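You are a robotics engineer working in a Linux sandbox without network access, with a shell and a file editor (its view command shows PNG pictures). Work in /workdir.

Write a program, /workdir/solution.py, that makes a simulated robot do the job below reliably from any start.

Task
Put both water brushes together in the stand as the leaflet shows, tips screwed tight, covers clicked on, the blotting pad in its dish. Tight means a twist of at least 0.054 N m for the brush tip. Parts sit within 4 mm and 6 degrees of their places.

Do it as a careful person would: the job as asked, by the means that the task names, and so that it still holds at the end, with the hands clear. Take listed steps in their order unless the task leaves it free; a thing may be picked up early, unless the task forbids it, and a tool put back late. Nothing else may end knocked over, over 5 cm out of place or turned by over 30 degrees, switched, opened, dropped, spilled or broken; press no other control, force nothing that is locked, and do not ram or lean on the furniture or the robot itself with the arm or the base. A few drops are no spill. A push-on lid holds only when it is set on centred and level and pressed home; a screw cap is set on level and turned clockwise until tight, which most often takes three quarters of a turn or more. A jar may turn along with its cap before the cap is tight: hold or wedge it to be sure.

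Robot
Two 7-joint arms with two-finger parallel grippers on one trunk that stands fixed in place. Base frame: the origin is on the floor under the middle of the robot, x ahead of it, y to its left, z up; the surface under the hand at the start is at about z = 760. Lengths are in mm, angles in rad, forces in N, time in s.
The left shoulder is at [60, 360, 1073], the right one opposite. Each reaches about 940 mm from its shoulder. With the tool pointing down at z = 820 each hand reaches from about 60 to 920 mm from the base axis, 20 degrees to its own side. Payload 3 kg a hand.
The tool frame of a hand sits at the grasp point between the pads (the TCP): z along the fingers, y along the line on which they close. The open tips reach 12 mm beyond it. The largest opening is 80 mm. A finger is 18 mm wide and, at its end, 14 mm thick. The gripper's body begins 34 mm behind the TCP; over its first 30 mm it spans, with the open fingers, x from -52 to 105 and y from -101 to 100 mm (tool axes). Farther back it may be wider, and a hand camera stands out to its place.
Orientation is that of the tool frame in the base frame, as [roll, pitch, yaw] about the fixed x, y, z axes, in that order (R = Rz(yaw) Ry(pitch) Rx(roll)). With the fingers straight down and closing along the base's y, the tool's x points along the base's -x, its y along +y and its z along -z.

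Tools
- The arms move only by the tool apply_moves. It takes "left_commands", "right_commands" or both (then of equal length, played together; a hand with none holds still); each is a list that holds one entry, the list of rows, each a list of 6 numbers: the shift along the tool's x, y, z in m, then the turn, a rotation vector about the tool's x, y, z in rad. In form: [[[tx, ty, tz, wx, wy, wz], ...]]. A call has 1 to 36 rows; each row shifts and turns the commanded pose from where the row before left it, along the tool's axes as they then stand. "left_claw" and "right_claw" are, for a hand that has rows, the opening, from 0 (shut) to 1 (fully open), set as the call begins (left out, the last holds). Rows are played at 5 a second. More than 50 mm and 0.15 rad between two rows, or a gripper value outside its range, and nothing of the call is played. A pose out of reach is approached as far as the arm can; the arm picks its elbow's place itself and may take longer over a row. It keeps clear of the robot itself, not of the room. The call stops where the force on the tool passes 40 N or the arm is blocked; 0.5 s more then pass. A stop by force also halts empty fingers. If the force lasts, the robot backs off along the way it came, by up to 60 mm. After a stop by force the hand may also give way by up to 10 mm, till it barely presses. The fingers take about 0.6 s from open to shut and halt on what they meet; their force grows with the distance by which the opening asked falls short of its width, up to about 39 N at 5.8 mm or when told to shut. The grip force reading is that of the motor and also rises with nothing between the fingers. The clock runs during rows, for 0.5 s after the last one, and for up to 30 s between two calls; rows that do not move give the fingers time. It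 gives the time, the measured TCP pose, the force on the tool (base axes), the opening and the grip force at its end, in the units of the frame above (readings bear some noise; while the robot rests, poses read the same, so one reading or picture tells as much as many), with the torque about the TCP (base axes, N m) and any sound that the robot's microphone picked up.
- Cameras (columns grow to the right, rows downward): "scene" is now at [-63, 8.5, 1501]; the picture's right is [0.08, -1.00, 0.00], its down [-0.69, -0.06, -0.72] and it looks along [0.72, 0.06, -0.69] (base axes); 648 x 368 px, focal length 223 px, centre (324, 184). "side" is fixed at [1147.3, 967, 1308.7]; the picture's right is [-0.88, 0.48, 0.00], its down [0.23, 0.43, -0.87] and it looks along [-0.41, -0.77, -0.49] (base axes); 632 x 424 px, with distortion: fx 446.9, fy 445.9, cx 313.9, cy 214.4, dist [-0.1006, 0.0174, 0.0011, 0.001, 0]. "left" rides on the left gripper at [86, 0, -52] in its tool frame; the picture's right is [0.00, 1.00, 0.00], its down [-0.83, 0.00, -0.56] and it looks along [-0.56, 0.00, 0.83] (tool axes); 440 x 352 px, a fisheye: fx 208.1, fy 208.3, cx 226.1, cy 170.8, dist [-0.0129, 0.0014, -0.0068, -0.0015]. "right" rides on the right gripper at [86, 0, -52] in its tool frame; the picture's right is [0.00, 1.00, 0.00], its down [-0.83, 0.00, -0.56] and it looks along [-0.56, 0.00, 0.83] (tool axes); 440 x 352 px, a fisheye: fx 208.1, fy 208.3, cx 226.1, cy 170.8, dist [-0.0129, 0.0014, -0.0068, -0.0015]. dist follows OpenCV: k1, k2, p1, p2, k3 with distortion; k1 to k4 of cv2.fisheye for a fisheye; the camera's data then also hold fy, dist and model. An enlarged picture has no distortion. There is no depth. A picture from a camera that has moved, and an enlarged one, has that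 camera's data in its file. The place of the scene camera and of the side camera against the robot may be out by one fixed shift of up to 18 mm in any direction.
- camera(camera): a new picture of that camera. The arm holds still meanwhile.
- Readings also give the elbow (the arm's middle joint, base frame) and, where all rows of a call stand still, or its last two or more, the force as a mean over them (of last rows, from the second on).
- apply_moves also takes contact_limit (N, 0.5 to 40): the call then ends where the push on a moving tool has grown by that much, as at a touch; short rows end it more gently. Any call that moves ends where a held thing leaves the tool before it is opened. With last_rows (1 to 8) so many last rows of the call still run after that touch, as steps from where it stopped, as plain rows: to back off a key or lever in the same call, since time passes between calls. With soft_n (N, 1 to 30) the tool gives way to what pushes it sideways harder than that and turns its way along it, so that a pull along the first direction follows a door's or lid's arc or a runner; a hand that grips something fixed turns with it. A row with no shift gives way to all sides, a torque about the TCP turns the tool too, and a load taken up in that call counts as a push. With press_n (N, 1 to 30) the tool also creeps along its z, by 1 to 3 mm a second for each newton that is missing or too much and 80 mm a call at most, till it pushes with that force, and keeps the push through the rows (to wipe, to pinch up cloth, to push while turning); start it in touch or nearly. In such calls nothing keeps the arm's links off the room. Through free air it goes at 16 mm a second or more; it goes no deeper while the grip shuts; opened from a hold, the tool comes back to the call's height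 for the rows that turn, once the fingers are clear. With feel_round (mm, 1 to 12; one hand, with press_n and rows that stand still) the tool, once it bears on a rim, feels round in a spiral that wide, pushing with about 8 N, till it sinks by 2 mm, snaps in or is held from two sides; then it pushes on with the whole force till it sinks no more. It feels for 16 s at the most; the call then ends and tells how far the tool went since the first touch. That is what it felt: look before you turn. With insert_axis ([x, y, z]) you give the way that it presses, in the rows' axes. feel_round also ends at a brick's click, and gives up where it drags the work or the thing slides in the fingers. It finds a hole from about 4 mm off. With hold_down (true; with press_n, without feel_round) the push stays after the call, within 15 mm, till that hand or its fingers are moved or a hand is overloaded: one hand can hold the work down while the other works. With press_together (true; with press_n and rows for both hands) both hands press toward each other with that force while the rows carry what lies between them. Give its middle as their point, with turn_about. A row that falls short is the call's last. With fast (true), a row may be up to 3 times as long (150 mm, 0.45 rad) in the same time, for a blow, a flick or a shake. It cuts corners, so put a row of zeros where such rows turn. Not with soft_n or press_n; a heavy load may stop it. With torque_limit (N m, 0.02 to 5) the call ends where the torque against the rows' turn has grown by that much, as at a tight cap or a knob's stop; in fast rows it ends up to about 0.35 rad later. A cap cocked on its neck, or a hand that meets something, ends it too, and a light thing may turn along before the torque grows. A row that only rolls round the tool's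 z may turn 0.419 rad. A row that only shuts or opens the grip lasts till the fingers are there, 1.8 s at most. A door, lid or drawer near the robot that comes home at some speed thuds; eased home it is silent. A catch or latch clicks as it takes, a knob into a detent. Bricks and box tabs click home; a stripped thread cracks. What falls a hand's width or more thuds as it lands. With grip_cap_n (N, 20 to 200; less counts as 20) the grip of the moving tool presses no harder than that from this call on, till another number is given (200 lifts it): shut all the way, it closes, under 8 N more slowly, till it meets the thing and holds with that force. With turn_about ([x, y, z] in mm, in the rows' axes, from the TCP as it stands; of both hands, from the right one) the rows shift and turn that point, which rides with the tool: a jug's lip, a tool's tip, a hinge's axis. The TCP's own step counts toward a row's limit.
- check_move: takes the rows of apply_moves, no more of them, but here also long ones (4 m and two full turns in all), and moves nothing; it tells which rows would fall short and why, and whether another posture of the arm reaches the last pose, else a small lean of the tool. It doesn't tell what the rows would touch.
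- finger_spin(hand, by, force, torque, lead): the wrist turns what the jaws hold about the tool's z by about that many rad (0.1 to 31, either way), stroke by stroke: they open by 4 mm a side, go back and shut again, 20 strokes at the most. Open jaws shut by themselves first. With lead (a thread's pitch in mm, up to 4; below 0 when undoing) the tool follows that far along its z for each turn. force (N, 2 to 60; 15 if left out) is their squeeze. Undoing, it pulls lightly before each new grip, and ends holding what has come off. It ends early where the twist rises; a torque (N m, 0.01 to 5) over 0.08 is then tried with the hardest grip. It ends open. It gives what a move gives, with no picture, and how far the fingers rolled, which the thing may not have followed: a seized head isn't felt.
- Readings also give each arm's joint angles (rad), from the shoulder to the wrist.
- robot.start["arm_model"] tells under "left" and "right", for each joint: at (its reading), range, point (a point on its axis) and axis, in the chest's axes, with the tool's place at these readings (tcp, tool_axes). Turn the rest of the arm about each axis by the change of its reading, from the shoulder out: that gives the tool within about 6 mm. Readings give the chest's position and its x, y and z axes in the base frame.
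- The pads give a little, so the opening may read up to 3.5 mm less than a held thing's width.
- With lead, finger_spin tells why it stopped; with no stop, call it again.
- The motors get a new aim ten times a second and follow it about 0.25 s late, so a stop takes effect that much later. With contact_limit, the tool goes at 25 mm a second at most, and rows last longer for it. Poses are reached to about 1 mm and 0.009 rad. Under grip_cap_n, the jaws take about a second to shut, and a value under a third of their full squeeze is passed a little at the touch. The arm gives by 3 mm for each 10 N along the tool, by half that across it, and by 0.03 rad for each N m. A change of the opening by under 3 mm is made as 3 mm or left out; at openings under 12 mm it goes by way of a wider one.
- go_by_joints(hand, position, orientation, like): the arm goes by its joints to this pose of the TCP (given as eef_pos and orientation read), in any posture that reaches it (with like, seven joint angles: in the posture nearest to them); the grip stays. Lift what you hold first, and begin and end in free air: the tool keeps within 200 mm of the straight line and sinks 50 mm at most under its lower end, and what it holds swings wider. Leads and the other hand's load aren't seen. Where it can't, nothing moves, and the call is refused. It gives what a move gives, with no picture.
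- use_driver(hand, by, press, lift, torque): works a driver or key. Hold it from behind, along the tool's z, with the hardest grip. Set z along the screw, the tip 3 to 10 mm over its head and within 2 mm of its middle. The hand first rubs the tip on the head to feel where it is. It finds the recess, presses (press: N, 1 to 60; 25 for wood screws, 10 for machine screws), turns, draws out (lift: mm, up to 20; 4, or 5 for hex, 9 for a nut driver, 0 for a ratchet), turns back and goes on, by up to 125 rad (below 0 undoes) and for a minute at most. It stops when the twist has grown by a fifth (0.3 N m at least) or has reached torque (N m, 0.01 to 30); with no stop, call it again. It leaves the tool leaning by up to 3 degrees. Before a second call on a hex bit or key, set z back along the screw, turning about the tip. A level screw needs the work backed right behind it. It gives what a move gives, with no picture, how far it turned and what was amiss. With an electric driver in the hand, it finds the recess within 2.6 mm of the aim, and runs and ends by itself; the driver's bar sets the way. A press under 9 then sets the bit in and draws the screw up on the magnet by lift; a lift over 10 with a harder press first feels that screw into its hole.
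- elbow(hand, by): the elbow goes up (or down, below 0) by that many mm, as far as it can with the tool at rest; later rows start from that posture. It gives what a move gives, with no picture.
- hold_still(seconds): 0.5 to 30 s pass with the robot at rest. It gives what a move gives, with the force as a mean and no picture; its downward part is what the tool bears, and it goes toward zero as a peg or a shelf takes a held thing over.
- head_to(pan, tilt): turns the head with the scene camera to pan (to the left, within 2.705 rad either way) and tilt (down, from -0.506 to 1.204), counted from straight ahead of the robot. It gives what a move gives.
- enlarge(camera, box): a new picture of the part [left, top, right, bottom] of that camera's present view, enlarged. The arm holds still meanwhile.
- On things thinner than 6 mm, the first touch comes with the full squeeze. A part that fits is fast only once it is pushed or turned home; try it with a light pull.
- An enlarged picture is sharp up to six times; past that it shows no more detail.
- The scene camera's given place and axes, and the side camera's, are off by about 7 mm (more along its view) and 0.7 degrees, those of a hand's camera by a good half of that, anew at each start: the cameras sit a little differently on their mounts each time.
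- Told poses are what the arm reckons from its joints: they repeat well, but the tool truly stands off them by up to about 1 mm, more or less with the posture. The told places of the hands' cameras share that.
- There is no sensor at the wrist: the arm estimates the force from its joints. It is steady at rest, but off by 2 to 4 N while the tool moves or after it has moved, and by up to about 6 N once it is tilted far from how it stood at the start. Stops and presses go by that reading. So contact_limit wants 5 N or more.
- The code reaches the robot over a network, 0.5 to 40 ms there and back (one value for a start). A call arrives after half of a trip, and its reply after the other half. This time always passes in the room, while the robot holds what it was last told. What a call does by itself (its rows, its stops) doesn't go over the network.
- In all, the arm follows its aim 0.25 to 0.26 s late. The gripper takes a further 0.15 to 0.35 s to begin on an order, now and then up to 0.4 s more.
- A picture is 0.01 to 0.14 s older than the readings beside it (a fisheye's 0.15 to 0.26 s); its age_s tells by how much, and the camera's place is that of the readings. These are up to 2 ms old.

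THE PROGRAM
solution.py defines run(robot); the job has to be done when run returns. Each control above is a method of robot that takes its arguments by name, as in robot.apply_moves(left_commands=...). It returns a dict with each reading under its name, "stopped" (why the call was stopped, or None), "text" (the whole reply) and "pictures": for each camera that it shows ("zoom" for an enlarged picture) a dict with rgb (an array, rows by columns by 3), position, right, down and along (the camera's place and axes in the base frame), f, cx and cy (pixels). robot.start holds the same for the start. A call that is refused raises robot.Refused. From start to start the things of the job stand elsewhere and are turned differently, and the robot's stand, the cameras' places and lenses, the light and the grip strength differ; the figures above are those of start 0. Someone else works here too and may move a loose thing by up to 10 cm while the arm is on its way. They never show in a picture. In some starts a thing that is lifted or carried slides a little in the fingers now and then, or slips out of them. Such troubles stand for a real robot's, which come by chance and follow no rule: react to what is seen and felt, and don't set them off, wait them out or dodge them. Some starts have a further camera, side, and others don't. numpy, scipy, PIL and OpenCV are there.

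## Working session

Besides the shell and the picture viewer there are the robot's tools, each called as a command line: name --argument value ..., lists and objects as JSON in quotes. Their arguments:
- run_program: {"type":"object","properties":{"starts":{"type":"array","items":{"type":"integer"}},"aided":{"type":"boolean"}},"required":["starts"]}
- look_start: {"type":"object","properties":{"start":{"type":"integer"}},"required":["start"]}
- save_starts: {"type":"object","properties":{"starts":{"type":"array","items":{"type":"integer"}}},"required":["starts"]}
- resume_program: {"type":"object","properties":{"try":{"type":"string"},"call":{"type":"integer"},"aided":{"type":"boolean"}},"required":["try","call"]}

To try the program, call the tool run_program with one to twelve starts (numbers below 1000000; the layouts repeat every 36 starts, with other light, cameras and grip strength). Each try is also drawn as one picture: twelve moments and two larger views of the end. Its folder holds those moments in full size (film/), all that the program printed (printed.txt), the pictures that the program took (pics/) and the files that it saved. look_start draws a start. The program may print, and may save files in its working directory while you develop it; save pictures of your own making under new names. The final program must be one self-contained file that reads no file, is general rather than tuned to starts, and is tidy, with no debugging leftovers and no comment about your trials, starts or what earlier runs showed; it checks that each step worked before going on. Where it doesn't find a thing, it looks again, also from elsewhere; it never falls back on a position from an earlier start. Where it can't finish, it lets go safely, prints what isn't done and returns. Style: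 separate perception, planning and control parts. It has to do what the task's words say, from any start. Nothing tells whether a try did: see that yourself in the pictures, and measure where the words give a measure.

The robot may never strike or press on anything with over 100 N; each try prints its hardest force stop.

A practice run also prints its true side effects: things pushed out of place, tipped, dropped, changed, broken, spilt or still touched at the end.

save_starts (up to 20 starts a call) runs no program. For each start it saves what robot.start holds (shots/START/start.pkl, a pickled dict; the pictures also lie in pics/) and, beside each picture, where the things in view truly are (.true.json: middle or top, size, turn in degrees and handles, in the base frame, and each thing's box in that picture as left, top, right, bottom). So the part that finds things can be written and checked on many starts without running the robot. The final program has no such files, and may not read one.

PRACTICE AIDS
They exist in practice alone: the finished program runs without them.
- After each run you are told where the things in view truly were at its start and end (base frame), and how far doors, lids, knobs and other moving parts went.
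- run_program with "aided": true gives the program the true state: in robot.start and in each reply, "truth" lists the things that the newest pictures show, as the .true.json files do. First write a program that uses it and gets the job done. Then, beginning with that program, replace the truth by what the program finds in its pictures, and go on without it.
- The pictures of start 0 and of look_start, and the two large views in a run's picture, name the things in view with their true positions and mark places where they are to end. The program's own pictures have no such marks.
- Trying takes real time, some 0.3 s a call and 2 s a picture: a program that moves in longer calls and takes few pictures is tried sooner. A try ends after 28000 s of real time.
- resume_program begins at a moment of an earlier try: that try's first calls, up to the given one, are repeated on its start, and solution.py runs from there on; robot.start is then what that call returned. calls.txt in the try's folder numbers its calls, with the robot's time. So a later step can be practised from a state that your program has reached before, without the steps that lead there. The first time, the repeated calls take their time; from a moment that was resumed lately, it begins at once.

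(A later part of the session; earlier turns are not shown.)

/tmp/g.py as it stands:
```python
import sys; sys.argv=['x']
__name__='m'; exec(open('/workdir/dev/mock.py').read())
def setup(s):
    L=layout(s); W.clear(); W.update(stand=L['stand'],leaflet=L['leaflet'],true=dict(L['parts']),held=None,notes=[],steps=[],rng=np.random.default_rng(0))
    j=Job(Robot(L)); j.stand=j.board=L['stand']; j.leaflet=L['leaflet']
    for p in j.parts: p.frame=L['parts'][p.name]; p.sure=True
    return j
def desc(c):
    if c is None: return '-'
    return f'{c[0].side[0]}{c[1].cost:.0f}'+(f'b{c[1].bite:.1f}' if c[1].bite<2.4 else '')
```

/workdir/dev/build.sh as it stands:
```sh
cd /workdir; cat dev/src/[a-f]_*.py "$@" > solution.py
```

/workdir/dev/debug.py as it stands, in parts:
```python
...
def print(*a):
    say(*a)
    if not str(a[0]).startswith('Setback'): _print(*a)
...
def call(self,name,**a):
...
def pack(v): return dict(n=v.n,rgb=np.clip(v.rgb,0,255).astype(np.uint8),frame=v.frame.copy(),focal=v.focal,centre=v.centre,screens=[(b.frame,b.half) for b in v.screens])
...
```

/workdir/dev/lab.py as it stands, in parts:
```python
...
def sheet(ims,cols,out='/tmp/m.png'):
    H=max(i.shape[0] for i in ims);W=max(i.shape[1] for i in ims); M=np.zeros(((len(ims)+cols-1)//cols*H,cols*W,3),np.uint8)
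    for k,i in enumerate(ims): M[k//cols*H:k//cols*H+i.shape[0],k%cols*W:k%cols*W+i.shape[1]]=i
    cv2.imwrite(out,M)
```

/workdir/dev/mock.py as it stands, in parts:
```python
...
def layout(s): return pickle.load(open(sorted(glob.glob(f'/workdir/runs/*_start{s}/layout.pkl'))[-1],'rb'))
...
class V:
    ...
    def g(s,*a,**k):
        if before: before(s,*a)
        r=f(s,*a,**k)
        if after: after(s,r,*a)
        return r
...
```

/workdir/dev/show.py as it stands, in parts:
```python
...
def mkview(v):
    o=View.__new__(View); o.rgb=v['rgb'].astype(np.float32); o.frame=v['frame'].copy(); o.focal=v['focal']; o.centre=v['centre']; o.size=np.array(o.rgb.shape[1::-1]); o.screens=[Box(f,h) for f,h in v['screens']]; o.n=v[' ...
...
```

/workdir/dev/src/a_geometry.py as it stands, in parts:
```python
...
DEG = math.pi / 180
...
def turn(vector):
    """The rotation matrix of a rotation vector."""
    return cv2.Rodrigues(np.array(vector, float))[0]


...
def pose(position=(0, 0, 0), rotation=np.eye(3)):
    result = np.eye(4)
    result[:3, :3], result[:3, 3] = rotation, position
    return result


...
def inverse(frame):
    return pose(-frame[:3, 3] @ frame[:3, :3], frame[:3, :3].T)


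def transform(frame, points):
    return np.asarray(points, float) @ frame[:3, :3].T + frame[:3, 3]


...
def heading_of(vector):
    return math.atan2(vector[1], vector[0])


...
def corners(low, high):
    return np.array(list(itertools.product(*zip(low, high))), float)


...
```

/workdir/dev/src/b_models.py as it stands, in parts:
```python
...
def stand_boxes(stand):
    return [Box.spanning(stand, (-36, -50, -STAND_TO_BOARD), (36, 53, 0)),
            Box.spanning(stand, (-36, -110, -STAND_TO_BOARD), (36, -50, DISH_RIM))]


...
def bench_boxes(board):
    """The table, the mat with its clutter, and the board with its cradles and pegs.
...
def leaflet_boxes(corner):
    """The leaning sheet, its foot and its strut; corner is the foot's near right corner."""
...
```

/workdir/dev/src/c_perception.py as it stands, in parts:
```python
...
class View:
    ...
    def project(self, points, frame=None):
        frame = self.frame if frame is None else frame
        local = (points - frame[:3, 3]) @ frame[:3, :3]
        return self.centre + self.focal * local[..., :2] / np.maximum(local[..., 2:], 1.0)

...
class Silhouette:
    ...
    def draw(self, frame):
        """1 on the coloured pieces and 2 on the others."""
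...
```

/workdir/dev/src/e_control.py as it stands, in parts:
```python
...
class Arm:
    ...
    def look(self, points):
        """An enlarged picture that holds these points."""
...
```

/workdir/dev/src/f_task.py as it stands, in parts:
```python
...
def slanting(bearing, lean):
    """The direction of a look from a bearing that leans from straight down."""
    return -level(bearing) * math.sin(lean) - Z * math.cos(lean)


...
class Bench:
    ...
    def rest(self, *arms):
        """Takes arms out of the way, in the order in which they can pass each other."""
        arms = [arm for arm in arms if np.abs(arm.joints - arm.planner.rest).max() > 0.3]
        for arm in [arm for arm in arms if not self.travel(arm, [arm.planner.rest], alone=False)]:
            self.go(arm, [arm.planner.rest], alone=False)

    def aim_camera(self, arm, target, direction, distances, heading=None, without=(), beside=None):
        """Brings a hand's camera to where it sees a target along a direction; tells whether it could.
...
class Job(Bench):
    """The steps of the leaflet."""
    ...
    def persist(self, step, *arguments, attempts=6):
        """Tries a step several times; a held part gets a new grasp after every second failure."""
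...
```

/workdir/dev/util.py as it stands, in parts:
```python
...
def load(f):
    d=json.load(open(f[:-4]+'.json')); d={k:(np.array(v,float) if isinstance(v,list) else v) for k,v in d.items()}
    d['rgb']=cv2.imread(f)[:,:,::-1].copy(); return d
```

View /tmp/m.png

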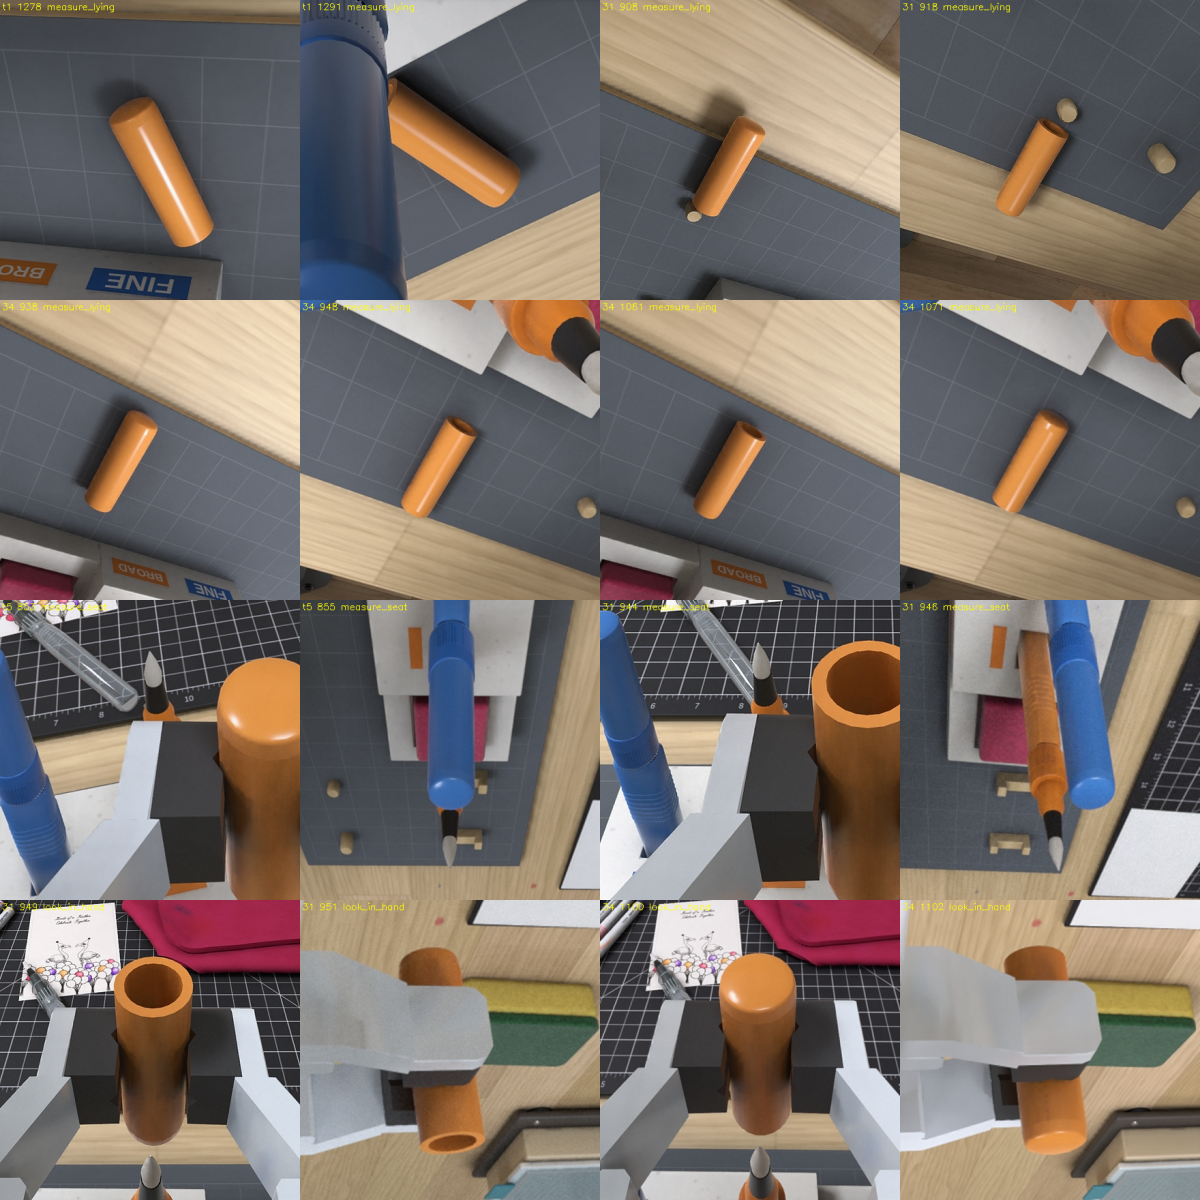

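```bash
cd /workdir; export OMP_NUM_THREADS=1 OPENBLAS_NUM_THREADS=1; python3 /tmp/i.py 3:3 6:3 9:5 12:3 21:3 24:4 13:4 13:3 1:5 33:5 2>&1 | cut -c1-200; python3 - <<'E'
import pickle
L,V=pickle.load(open('/workdir/runs/032_start31/log.pkl','rb'))
e=[e for e in L if e['what']=='fit' and e['kind']=='cover'][0]
print([t for t in e['truth'] if 'cover' in t['name']][0])
E
```

```text
3 blue tip rel [ 83.14 -10.46 -32.01] axis [-0.28  0.94 -0.19] leaflet rel [-138.13  251.36  -40.  ] -0.7663845939438926
 clear 51 in reach 0 no leaflet 0
 nearest 836.1020030058531 [ 0.05 -0.18 -0.98] 1.3999999999999968
6 blue tip rel [-50.51 220.55 -32.7 ] axis [-0.95 -0.28 -0.17] leaflet rel [-132.57  289.92  -40.  ] -2.622182404634559
 clear 0 in reach 0 no leaflet 1334
9 blue cover rel [-42.79 153.97 -26.69] axis [-0.96 -0.27  0.  ] leaflet rel [-159.2   234.68  -40.  ] -5.237525754340972
 clear 0 in reach 0 no leaflet 1065
12 blue tip rel [ 80.29 240.07 -31.4 ] axis [-0.01 -0.98 -0.18] leaflet rel [-103.47  265.25  -40.  ] 2.0002486318847716
 clear 2 in reach 0 no leaflet 916
 nearest 846.1238585917542 [-0.1   0.3  -0.95] 1.5299089255814184
21 blue tip rel [-71.22 213.75 -31.74] axis [-0.98 -0.05 -0.19] leaflet rel [-148.67  232.71  -40.  ] 2.753307893848544
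 clear 0 in reach 0 no leaflet 1216
24 orange tip rel [ -26.36 -131.25  -25.78] axis [-0.87 -0.47 -0.17] leaflet rel [-146.46  292.2   -40.  ] -0.2810037392874125
 clear 0 in reach 0 no leaflet 0
13 orange tip rel [ 78.89  11.41 -31.5 ] axis [-0.59  0.81  0.02] leaflet rel [-111.27  256.51  -40.  ] 2.721619151628849
 clear 2 in reach 1 no leaflet 77
 nearest 848.9067234170636 [-0.14  0.36 -0.92] 1.3303837283414737
   15.8 b1.3 [-0.14  0.36 -0.92] [-0.58  0.72  0.37] [(0, 0, -99, 0), (11, 11, 40, 3)]
13 blue tip rel [ 78.07  41.88 -31.82] axis [-0.64  0.77  0.01] leaflet rel [-111.27  256.51  -40.  ] 2.721619151628849
 clear 0 in reach 0 no leaflet 216
1 blue cover rel [ 76.84  87.99 -31.99] axis [ 0.39 -0.92  0.  ] leaflet rel [-113.52  218.37  -40.  ] 2.52632177285394
 clear 294 in reach 36 no leaflet 46
 nearest 755.1384971424908 [ 0.33 -0.35 -0.88] 0.7243082175548299
   11.7 b1.2 [ 0.1  -0.22 -0.97] [ 0.38 -0.89  0.24] [(0, 0, -99, 0), (0, 0, -99, 0)]
   11.7 b1.2 [ 0.1  -0.22 -0.97] [-0.38  0.89 -0.24] [(0, 0, -99, 0), (0, 0, -99, 0)]
   15.0 b1.1 [ 0.15 -0.19 -0.97] [ 0.61 -0.75  0.24] [(14, 0, -99, 0), (0, 0, -99, 0)]
   15.0 b1.1 [ 0.15 -0.19 -0.97] [-0.61  0.75 -0.24] [(19, 19, 14, 3), (0, 0, -99, 0)]
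   16.1 b1.1 [ 0.15 -0.19 -0.97] [ 0.61 -0.75  0.24] [(0, 0, -99, 0), (0, 0, -99, 0)]
   16.2 b1.1 [ 0.15 -0.19 -0.97] [-0.61  0.75 -0.24] [(19, 0, -99, 0), (0, 0, -99, 0)]
33 blue cover rel [ 77.77 149.95 -32.71] axis [-0.3   0.95  0.01] leaflet rel [-133.01  228.48  -40.  ] 4.464265836639549
 clear 142 in reach 129 no leaflet 211
 nearest 679.3404310583406 [ 0.36 -0.3  -0.89] 0.633363474516079
   12.9 b0.8 [-0.    0.01 -1.  ] [ 0.3  -0.95 -0.01] [(8, 8, 37, 3), (0, 0, -99, 0)]
   13.9 b0.7 [ 0.03 -0.11 -0.99] [ 0.3  -0.95  0.12] [(8, 8, 17, 2), (0, 0, -99, 0)]
   14.0 b0.8 [-0.    0.01 -1.  ] [ 0.3  -0.95 -0.01] [(8, 8, 40, 3), (0, 0, -99, 0)]
   14.0 b0.8 [-0.    0.01 -1.  ] [ 0.3  -0.95 -0.01] [(8, 8, 31, 3), (0, 0, -99, 0)]
   14.7 b0.8 [-0.    0.01 -1.  ] [-0.03  1.    0.01] [(21, 21, 33, 3), (0, 0, -99, 0)]
   14.7 b0.8 [-0.    0.01 -1.  ] [ 0.03 -1.   -0.01] [(8, 8, 37, 3), (0, 0, -99, 0)]
{'name': 'brush cover', 'centre': [716.0, 212.0, 771.0], 'size': [15.0, 15.0, 48.0], 'yaw': 27.0, 'tilt': 80, 'foot_top_z': [757.0, 786.0]}
```

```bash
cd /workdir; cat > /tmp/top.py <<'E'
import sys; A=sys.argv[1:]
exec(open('/tmp/g.py').read())
def top(j,text,S=0.95,extra=()):
    im=np.full((int(400*S),int(620*S),3),255,np.uint8); B=inverse(j.board)
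    def px(P): P=transform(B,P); return np.column_stack([(330-P[:,1])*S,(220-P[:,0])*S])
    def poly(P,c,fill=False):
        h=cv2.convexHull((px(P)*8).astype(np.int32))
        cv2.fillConvexPoly(im,h,c,cv2.LINE_AA,3) if fill else cv2.polylines(im,[h],True,c,1,cv2.LINE_AA,3)
    for b in bench_boxes(j.board)+stand_boxes(j.stand): poly(transform(b.frame,corners(-b.half,b.half)),(90,90,90))
    b=leaflet_boxes(j.leaflet)[0]; poly(transform(b.frame,corners(-b.half,b.half)),(0,160,0))
    for p in j.parts:
        for v,m in p.shape.pieces: poly(transform(p.frame,v),{'blue':(200,90,0),'orange':(0,130,255),'magenta':(160,0,200)}[p.colour] if m=='colour' else (60,60,60),True)
    for P in extra: poly(P,(0,0,255))
    cv2.putText(im,text+f' {j.board[:2,3].round()}',(3,14),0,0.5,(0,0,0),1); return im
if __name__=='m' and A: sheet([top(setup(int(s)),s) for s in A],2)
E
python3 /tmp/top.py 3 6 9 12 21 24 13 1
```

```text
(no output)
```

View /tmp/m.png

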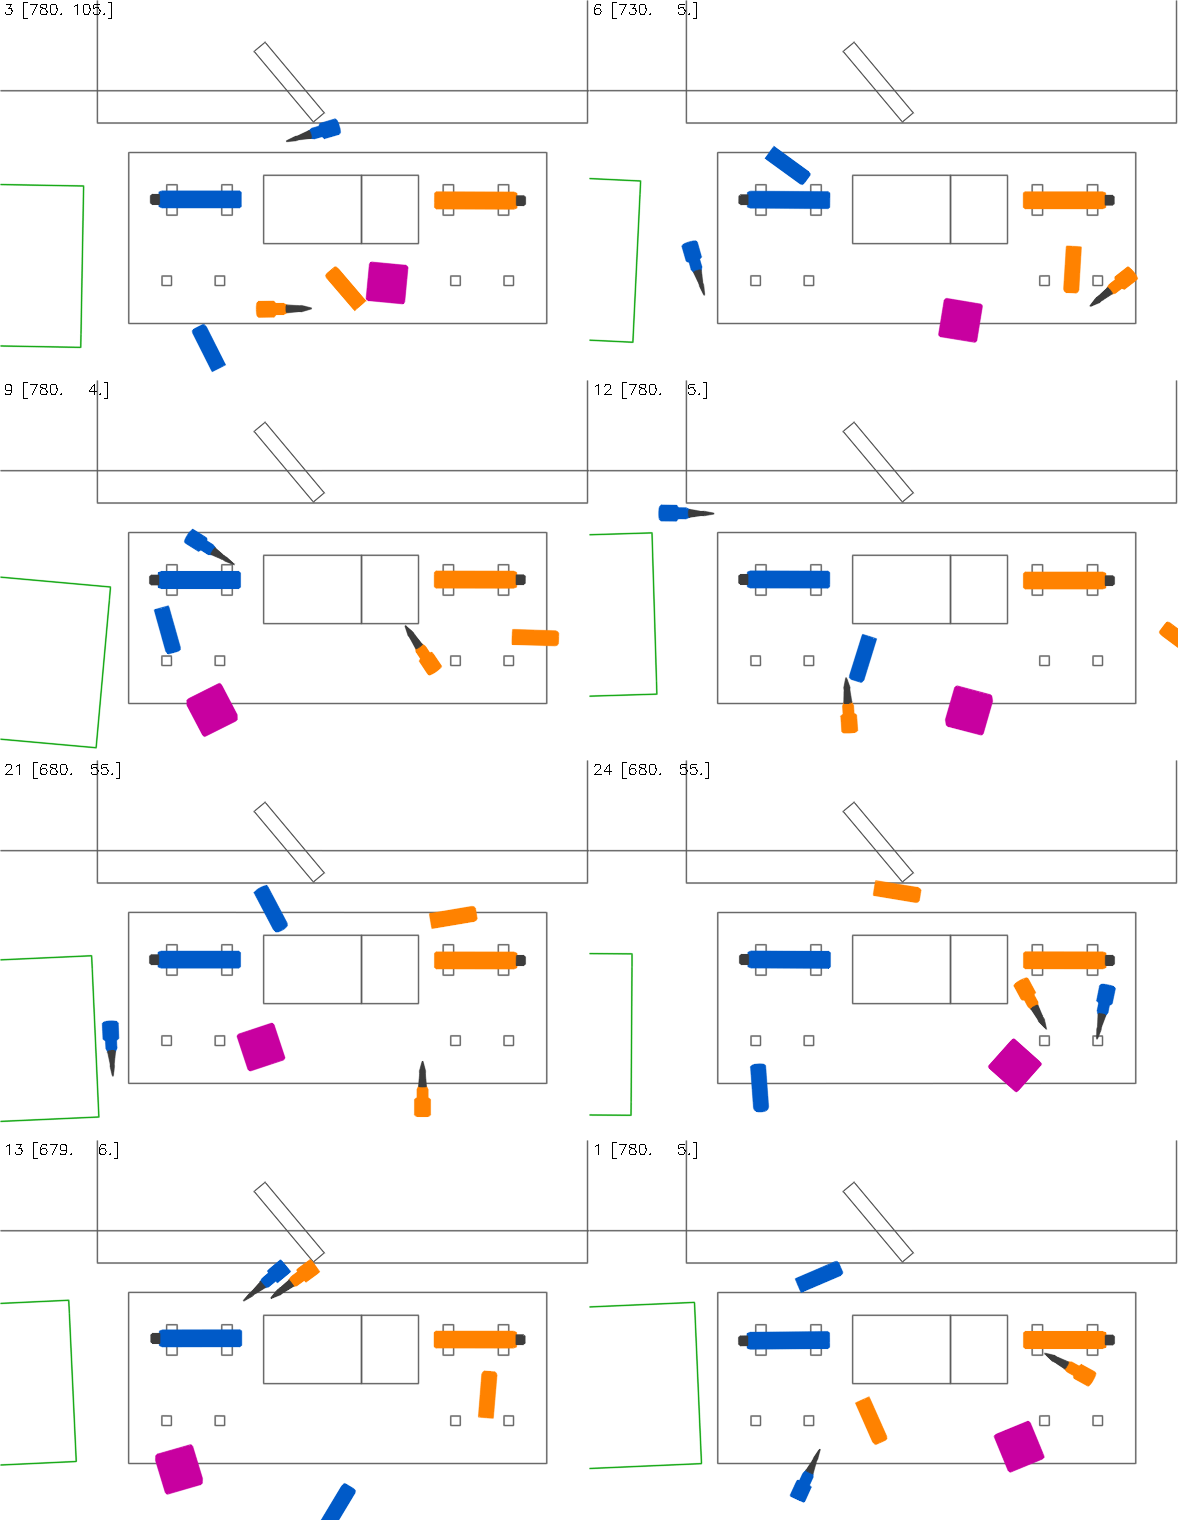

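```bash
cd /workdir; cat dev/collect2.py; ls runs/031_start24 runs/031_start24/pics | head -20; python3 - <<'E'
import sys; sys.argv=['x']
exec(open('/tmp/g.py').read())
L=layout(24); print(L.keys()); print([t for t in L['start']['truth'] if 'leaflet' in t['name']])
out=[]
for s in range(36):
    L=layout(s); T=[t for t in L['start']['truth'] if 'leaflet' in t['name']]
    if not T: print(s,'none'); continue
    t=T[0]; m=transform(L['leaflet'],(96.5,210,132.5)); a=(t['yaw']+90)*DEG
    c=np.array(t['centre'])-turn(Z*a)@(96.5,210,132.5)
    out.append([s,*(L['leaflet'][:3,3]-c)[:2],heading_of(L['leaflet'][:3,0])/DEG-a/DEG])
print(np.round(out,1).tolist())
E
```

```text
def _run(robot):
    job=Job(robot)
    job.persist(job.get_bearings); job.persist(job.survey)
    rough={p.name:p.frame for p in job.parts}
    for p in job.parts:
        if p.frame is None or not job.inspect(p):
            say('NOT AT ONCE',p.name,rough[p.name] is not None)
            try: job.locate(p)
            except Trouble as t: print(t)
    pickle.dump(dict(stand=job.stand,board=job.board,leaflet=job.leaflet,rough=rough,parts={p.name:p.frame for p in job.parts},truth=NOW['truth'],start={k:v for k,v in robot.start.items()}),open('layout.pkl','wb'))
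    job.rest(*job.arms); job.link.call('head_to',pan=2.6,tilt=-0.4)
runs/031_start24:
calls.txt
film
film.png
layout.pkl
log.pkl
pics
printed.txt
solution.py
trace.txt

runs/031_start24/pics:
000_left.json
000_left.png
000_right.json
000_right.png
000_scene.json
000_scene.png
000_side.json
000_side.png
dict_keys(['stand', 'board', 'leaflet', 'rough', 'parts', 'truth', 'start'])
[{'name': 'water brush leaflet', 'centre': [637.0, 548.0, 893.0], 'size': [420.0, 193.0, 265.0], 'yaw': -92.0, 'tilt': 0, 'foot_top_z': [760.0, 1025.0]}]
2 none
12 none
16 none
26 none
[[0.0, 10.2, 1.2, 0.9], [1.0, 3.8, 0.7, 0.5], [3.0, 7.7, 10.3, 0.2], [4.0, 1.9, 4.7, 1.4], [5.0, 3.5, 2.2, 0.1], [6.0, 8.9, 6.3, 2.4], [7.0, 6.7, 4.0, 0.6], [8.0, 5.6, 9.6, 2.1], [9.0, 5.4, -5.8, -0.2], [10.0, 7.1, 1.5, 1.7], [11.0, -0.0, 4.7, 0.2], [13.0, 1.3, 7.5, 0.7], [14.0, 6.3, 6.5, 1.9], [15.0, 3.5, 2.6, 0.6], [17.0, 1.4, 2.3, -0.3], [18.0, 2.8, -0.3, 0.6], [19.0, 5.3, 3.1, -0.6], [20.0, 5.5, 8.4, 0.7], [21.0, -0.1, 0.0, 2.8], [22.0, 14.0, 0.1, -0.2], [23.0, 5.8, -2.5, 2.1], [24.0, 0.0, 5.6, 1.7], [25.0, 0.5, 8.2, 1.0], [27.0, 9.3, -1.0, 0.5], [28.0, 11.3, 5.4, 1.0], [29.0, 3.5, 5.9, 0.8], [30.0, 8.1, 0.9, 1.2], [31.0, 9.5, 6.0, 0.8], [32.0, 0.5, 3.0, 0.5], [33.0, 0.8, 4.7, 0.5], [34.0, 7.2, 5.3, 2.1], [35.0, 11.7, 10.0, 0.5]]
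```

```bash
cd /workdir; cat > dev/collect3.py <<'E'
def _run(robot):
    job=Job(robot)
    job.persist(job.get_bearings)
    out=[]
    lf=job.leaflet
    for arm in job.arms:
        for bearing,lean in ((-90,50),(-135,45),(-160,35),(-60,40)):
            target=transform(lf,(80,0,70))
            if job.aim_camera(arm,target,slanting(bearing*DEG,lean*DEG),(300,360)):
                v=arm.look(transform(lf,corners((-15,-15,0),(205,15,200))))
                out.append((arm.side,bearing,pack(v),[t for t in NOW['truth'] if 'leaflet' in t['name']]))
    pickle.dump(dict(board=job.board,leaflet=lf,views=out),open('leaflet.pkl','wb'))
    job.rest(*job.arms); job.link.call('head_to',pan=2.6,tilt=-0.4)
E
sh dev/build.sh dev/debug.py dev/collect3.py
```

```text
(no output)
```

run_program --starts '[3,6,9,12,21,22]' --aided true

```text
start 3: the program ran to its end; ended at 197 s after 168 calls; force stops 0; side effects: none; picture: runs/033_start3/film.png
truly, at the start (base frame, mm): blotting pad middle [703.0, 28.0, 777.0], turned -96.0 degrees; brush barrel middle [790.0, 230.0, 780.0], turned 180.0 degrees; brush barrel middle [790.0, -70.0, 780.0], turned 0.0 degrees; brush tip middle [859.0, 107.0, 766.0], turned -143.0 degrees; brush cover middle [634.0, 216.0, 768.0], turned -63.0 degrees; brush tip middle [675.0, 136.0, 772.0], turned -156.0 degrees; brush cover middle [697.0, 72.0, 773.0], turned -51.0 degrees; project board middle [750.0, 80.0, 770.0], turned -90.0 degrees; water brush leaflet middle [733.0, 554.0, 893.0], turned -91.0 degrees; brush stand middle [780.0, 77.0, 783.0], turned -90.0 degrees; blank white card middle [917.0, -116.0, 765.0], its own corners [[875.0, -172.0, 765.0], [957.0, -173.0, 765.0], [959.0, -60.0, 765.0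], [877.0, -59.0, 765.0]], 100% lying open; sponge middle [930.0, -275.0, 776.0]
truly, at the end (base frame, mm): blotting pad middle [703.0, 28.0, 777.0], turned -96.0 degrees; brush barrel middle [790.0, 230.0, 780.0], turned 180.0 degrees; brush barrel middle [790.0, -70.0, 780.0], turned 0.0 degrees; brush tip middle [859.0, 107.0, 766.0], turned -143.0 degrees; brush cover middle [634.0, 216.0, 768.0], turned -63.0 degrees; brush tip middle [675.0, 136.0, 772.0], turned -156.0 degrees; brush cover middle [697.0, 72.0, 773.0], turned -51.0 degrees; water brush leaflet middle [733.0, 554.0, 893.0], turned -91.0 degrees
setbacks 0 cpu 5

start 6: the program ran to its end; ended at 185 s after 157 calls; force stops 0; side effects: none; picture: runs/033_start6/film.png
truly, at the start (base frame, mm): blotting pad middle [613.0, -56.0, 777.0], turned -9.0 degrees; brush barrel middle [740.0, 130.0, 780.0], turned 180.0 degrees; brush barrel middle [740.0, -169.0, 780.0], turned 0.0 degrees; brush tip middle [667.0, 222.0, 766.0], turned -157.0 degrees; brush cover middle [776.0, 126.0, 774.0], turned -36.0 degrees; brush tip middle [646.0, -215.0, 772.0], turned -155.0 degrees; brush cover middle [667.0, -174.0, 773.0], turned 86.0 degrees; water brush leaflet middle [702.0, 489.0, 893.0], turned -95.0 degrees; sponge middle [880.0, -375.0, 776.0]; project board middle [700.0, -20.0, 770.0], turned -90.0 degrees
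truly, at the end (base frame, mm): blotting pad middle [613.0, -56.0, 777.0], turned -9.0 degrees; brush barrel middle [740.0, 130.0, 780.0], turned 180.0 degrees; brush barrel middle [740.0, -169.0, 780.0], turned 0.0 degrees; brush tip middle [667.0, 222.0, 766.0], turned -157.0 degrees; brush cover middle [776.0, 126.0, 774.0], turned -36.0 degrees; brush tip middle [646.0, -215.0, 772.0], turned -155.0 degrees; brush cover middle [667.0, -174.0, 773.0], turned 86.0 degrees; water brush leaflet middle [702.0, 489.0, 893.0], turned -95.0 degrees
setbacks 0 cpu 6

start 9: the program ran to its end; ended at 187 s after 161 calls; force stops 0; side effects: none; picture: runs/033_start9/film.png
truly, at the start (base frame, mm): blotting pad middle [653.0, 112.0, 776.0], turned -63.0 degrees; brush barrel middle [790.0, 130.0, 780.0], turned 180.0 degrees; brush barrel middle [790.0, -170.0, 780.0], turned 0.0 degrees; brush tip middle [821.0, 113.0, 772.0], turned -74.0 degrees; brush cover middle [737.0, 159.0, 773.0], turned -73.0 degrees; brush tip middle [718.0, -107.0, 772.0], turned -44.0 degrees; brush cover middle [729.0, -228.0, 773.0], turned -2.0 degrees; water brush leaflet middle [730.0, 446.0, 893.0], turned -95.0 degrees; brush stand middle [780.0, -23.0, 783.0], turned -90.0 degrees; project board middle [750.0, -20.0, 770.0], turned -90.0 degrees; pen cap middle [936.0, 196.0, 771.0], turned -105.0 degrees; water brush middle [914.0, 31.0, 772.0], turned 146.0 degrees; pen cap middle [946.0, 150.0, 771.0], turned -103.0 degrees; pen cap middle [953.0, 204.0, 771.0], turned 72.0 degrees; pen cap middle [956.0, 161.0, 771.0], turned 74.0 degrees; pen cap middle [960.0, 175.0, 771.0], turned -95.0 degrees
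truly, at the end (base frame, mm): blotting pad middle [653.0, 112.0, 776.0], turned -63.0 degrees; brush barrel middle [790.0, 130.0, 780.0], turned 180.0 degrees; brush barrel middle [790.0, -170.0, 780.0], turned 0.0 degrees; brush tip middle [821.0, 113.0, 772.0], turned -74.0 degrees; brush cover middle [737.0, 159.0, 773.0], turned -73.0 degrees; brush tip middle [718.0, -107.0, 772.0], turned -44.0 degrees; brush cover middle [729.0, -228.0, 773.0], turned -2.0 degrees; water brush leaflet middle [730.0, 446.0, 893.0], turned -95.0 degrees
setbacks 0 cpu 6

start 12: the program ran to its end; ended at 190 s after 157 calls; force stops 0; side effects: none; picture: runs/033_start12/film.png
truly, at the start (base frame, mm): blotting pad middle [653.0, -65.0, 776.0], turned -16.0 degrees; brush barrel middle [790.0, 130.0, 780.0], turned 180.0 degrees; brush barrel middle [790.0, -170.0, 780.0], turned 0.0 degrees; brush tip middle [859.0, 232.0, 766.0], turned 3.0 degrees; brush cover middle [707.0, 47.0, 773.0], turned -106.0 degrees; brush tip middle [658.0, 62.0, 771.0], turned 113.0 degrees; brush cover middle [727.0, -288.0, 768.0], turned -37.0 degrees
truly, at the end (base frame, mm): blotting pad middle [653.0, -65.0, 776.0], turned -16.0 degrees; brush barrel middle [790.0, 130.0, 780.0], turned 180.0 degrees; brush barrel middle [790.0, -170.0, 780.0], turned 0.0 degrees; brush tip middle [859.0, 232.0, 766.0], turned 3.0 degrees; brush cover middle [707.0, 47.0, 773.0], turned -106.0 degrees; brush tip middle [658.0, 62.0, 771.0], turned 113.0 degrees; brush cover middle [727.0, -288.0, 768.0], turned -37.0 degrees; water brush leaflet middle [758.0, 475.0, 893.0], turned -88.0 degrees
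setbacks 0 cpu 5

start 21: the program ran to its end; ended at 173 s after 146 calls; force stops 0; side effects: none; picture: runs/033_start21/film.png
truly, at the start (base frame, mm): blotting pad middle [598.0, 110.0, 777.0], turned -72.0 degrees; brush barrel middle [690.0, 179.0, 780.0], turned 180.0 degrees; brush barrel middle [690.0, -120.0, 780.0], turned 0.0 degrees; brush tip middle [595.0, 267.0, 766.0], turned 89.0 degrees; brush cover middle [743.0, 100.0, 773.0], turned -33.0 degrees; brush tip middle [555.0, -60.0, 770.0], turned -174.0 degrees; brush cover middle [735.0, -92.0, 774.0], turned 10.0 degrees; water brush leaflet middle [627.0, 497.0, 893.0], turned -90.0 degrees; sponge middle [830.0, -325.0, 776.0]; blank white card middle [817.0, -166.0, 765.0], its own corners [[775.0, -222.0, 765.0], [857.0, -223.0, 765.0], [859.0, -110.0, 765.0], [777.0, -109.0, 765.0]], 100% lying open; brush stand middle [680.0, 26.0, 783.0], turned -90.0 degrees; project board middle [650.0, 30.0, 770.0], turned -90.0 degrees
truly, at the end (base frame, mm): blotting pad middle [598.0, 110.0, 777.0], turned -72.0 degrees; brush barrel middle [690.0, 179.0, 780.0], turned 180.0 degrees; brush barrel middle [690.0, -120.0, 780.0], turned 0.0 degrees; brush tip middle [595.0, 267.0, 766.0], turned 89.0 degrees; brush cover middle [743.0, 100.0, 773.0], turned -33.0 degrees; brush tip middle [555.0, -60.0, 770.0], turned -174.0 degrees; brush cover middle [735.0, -92.0, 774.0], turned 10.0 degrees; water brush leaflet middle [627.0, 497.0, 893.0], turned -90.0 degrees
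setbacks 0 cpu 6

start 22: the program ran to its end; ended at 187 s after 161 calls; force stops 0; side effects: none; picture: runs/033_start22/film.png
truly, at the start (base frame, mm): blotting pad middle [689.0, 0.0, 777.0], turned 104.0 degrees; brush barrel middle [790.0, 129.0, 780.0], turned 180.0 degrees; brush barrel middle [790.0, -170.0, 780.0], turned 0.0 degrees; brush tip middle [760.0, 147.0, 772.0], turned 92.0 degrees; brush cover middle [712.0, 87.0, 773.0], turned 72.0 degrees; brush tip middle [829.0, -202.0, 772.0], turned -169.0 degrees; brush cover middle [790.0, -295.0, 768.0], turned 132.0 degrees; project board middle [750.0, -20.0, 770.0], turned -90.0 degrees; brush stand middle [780.0, -24.0, 783.0], turned -90.0 degrees; water brush leaflet middle [724.0, 476.0, 893.0], turned -91.0 degrees
truly, at the end (base frame, mm): blotting pad middle [689.0, 0.0, 777.0], turned 104.0 degrees; brush barrel middle [790.0, 129.0, 780.0], turned 180.0 degrees; brush barrel middle [790.0, -170.0, 780.0], turned 0.0 degrees; brush tip middle [760.0, 147.0, 772.0], turned 92.0 degrees; brush cover middle [712.0, 87.0, 773.0], turned 72.0 degrees; brush tip middle [829.0, -202.0, 772.0], turned -169.0 degrees; brush cover middle [790.0, -295.0, 768.0], turned 132.0 degrees; water brush leaflet middle [724.0, 476.0, 893.0], turned -91.0 degrees
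setbacks 0 cpu 6
```

```bash
cd /workdir; cat > /tmp/k.py <<'E'
__name__='m'; exec(open('/workdir/dev/show.py').read())
ims=[]
for s in (6,21):
    D=pickle.load(open(f'/workdir/runs/033_start{s}/leaflet.pkl','rb'))
    print(s,[(a,b) for a,b,_,_ in D['views']])
    for side,b,v,T in D['views'][-4:] if s==6 else D['views'][:2]:
        v=mkview(v); im=draw(v,[],1,(),f'{s} {side} {b}')
        t=T[0]; a=(t['yaw']+90)*DEG; c=pose(np.array(t['centre'])-turn(Z*a)@(96.5,210,132.5),turn(Z*a))
        for P in [(0,0,0),(193,0,0),(153,0,265),(0,420,0),(193,420,0)]:
            cv2.circle(im,tuple(v.project(transform(c,P)).astype(int)),3,(0,0,255),-1)
        k=420/max(im.shape[:2]); ims.append(cv2.resize(im,None,fx=k,fy=k,interpolation=cv2.INTER_AREA))
print(im.shape,v.focal)
sheet(ims,3)
E
python3 /tmp/k.py
```

```text
6 [('left', -90), ('left', -135), ('left', -160), ('left', -60), ('right', -90), ('right', -135), ('right', -160), ('right', -60)]Traceback (most recent call last):
  File "/tmp/k.py", line 8, in <module>
    t=T[0]; a=(t['yaw']+90)*DEG; c=pose(np.array(t['centre'])-turn(Z*a)@(96.5,210,132.5),turn(Z*a))
      ~^^^
IndexError: list index out of range
```

View /tmp/m.png

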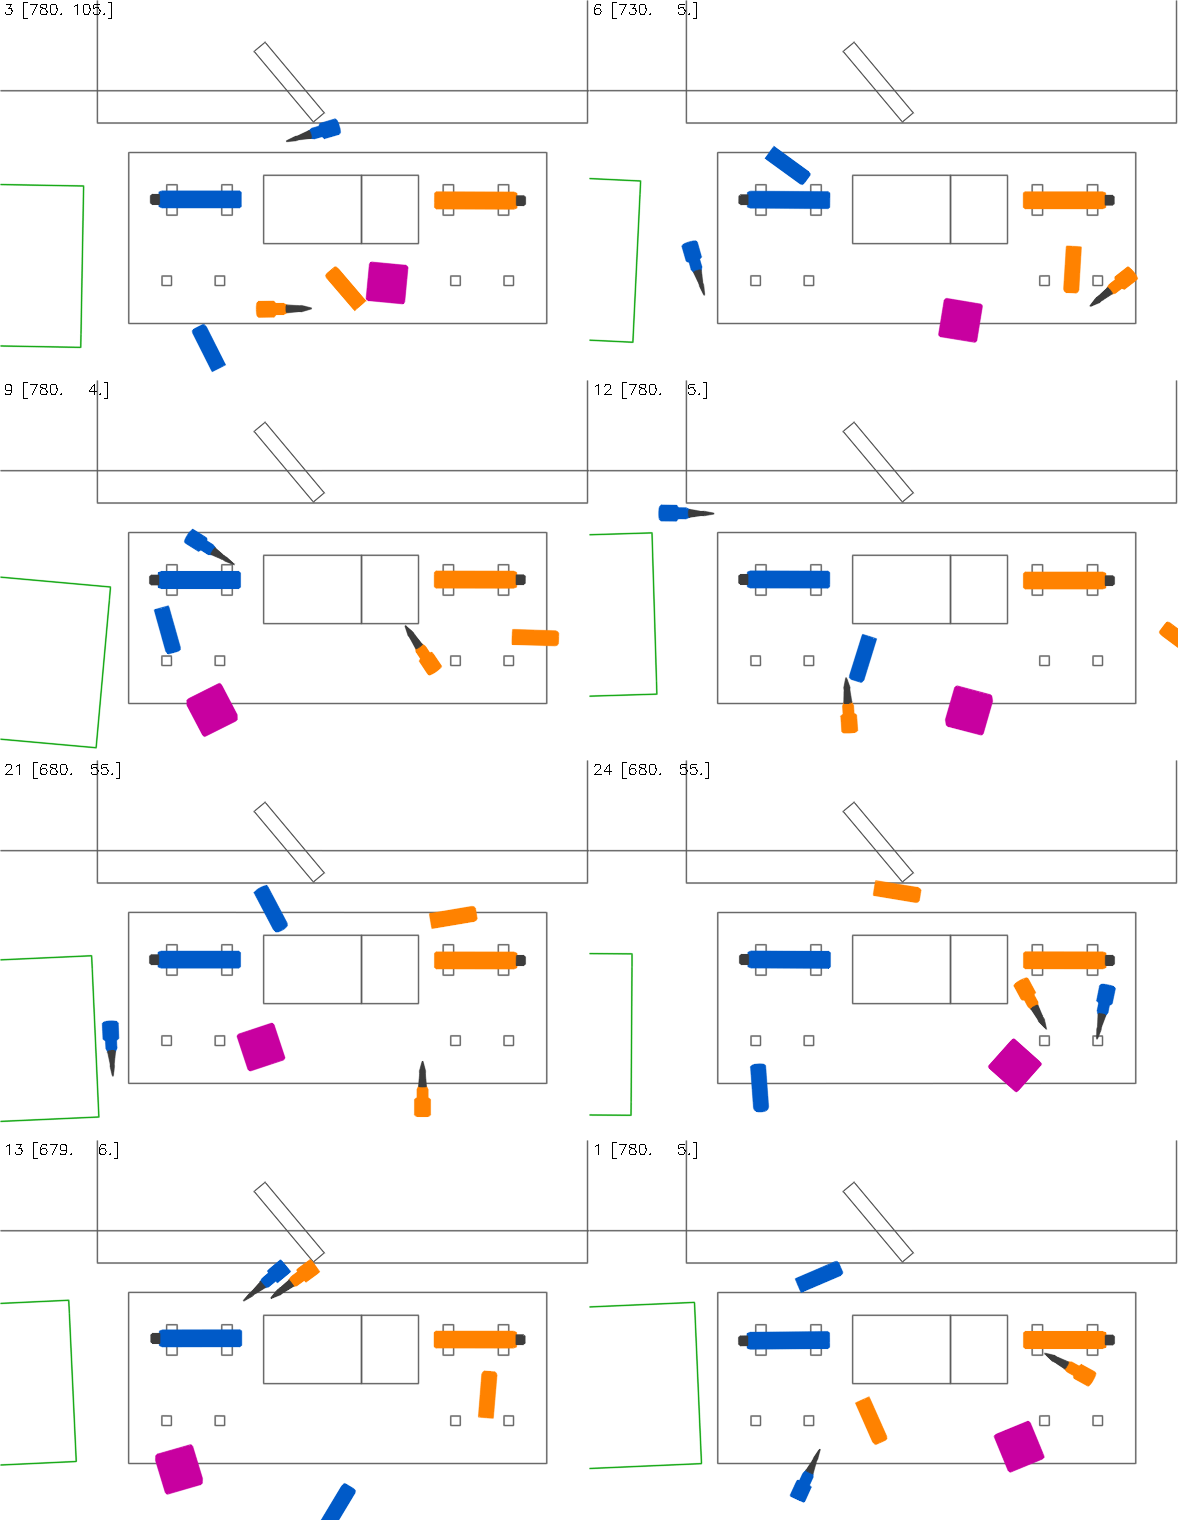

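```bash
cd /workdir; cat > /tmp/k.py <<'E'
__name__='m'; exec(open('/workdir/dev/show.py').read())
TR={3:(733,554,-91),6:(702,489,-95),9:(730,446,-95),12:(758,475,-88),21:(627,497,-90),22:(724,476,-91)}
def truec(s):
    x,y,w=TR[s]; a=(w+90)*DEG; return pose(np.array((x,y,892.5))-turn(Z*a)@(96.5,210,132.5),turn(Z*a))
ims=[]
for s in (6,21):
    D=pickle.load(open(f'/workdir/runs/033_start{s}/leaflet.pkl','rb'))
    print(s,[(a,b) for a,b,_,_ in D['views']])
    for side,b,v,T in D['views'][-4:] if s==6 else D['views'][:2]:
        v=mkview(v); im=draw(v,[],1,(),f'{s} {side} {b}'); c=truec(s)
        for P in [(0,0,0),(193,0,0),(153,0,265),(0,420,0),(193,420,0)]:
            cv2.circle(im,tuple(v.project(transform(c,P)).astype(int)),3,(0,0,255),-1)
        k=420/max(im.shape[:2]); ims.append(cv2.resize(im,None,fx=k,fy=k,interpolation=cv2.INTER_AREA))
print(im.shape,v.focal)
sheet(ims,3)
E
python3 /tmp/k.py
```

```text
6 [('left', -90), ('left', -135), ('left', -160), ('left', -60), ('right', -90), ('right', -135), ('right', -160), ('right', -60)]
21 [('left', -90), ('left', -135), ('left', -60), ('right', -90), ('right', -135), ('right', -60)]
(440, 440, 3) 287.8
```

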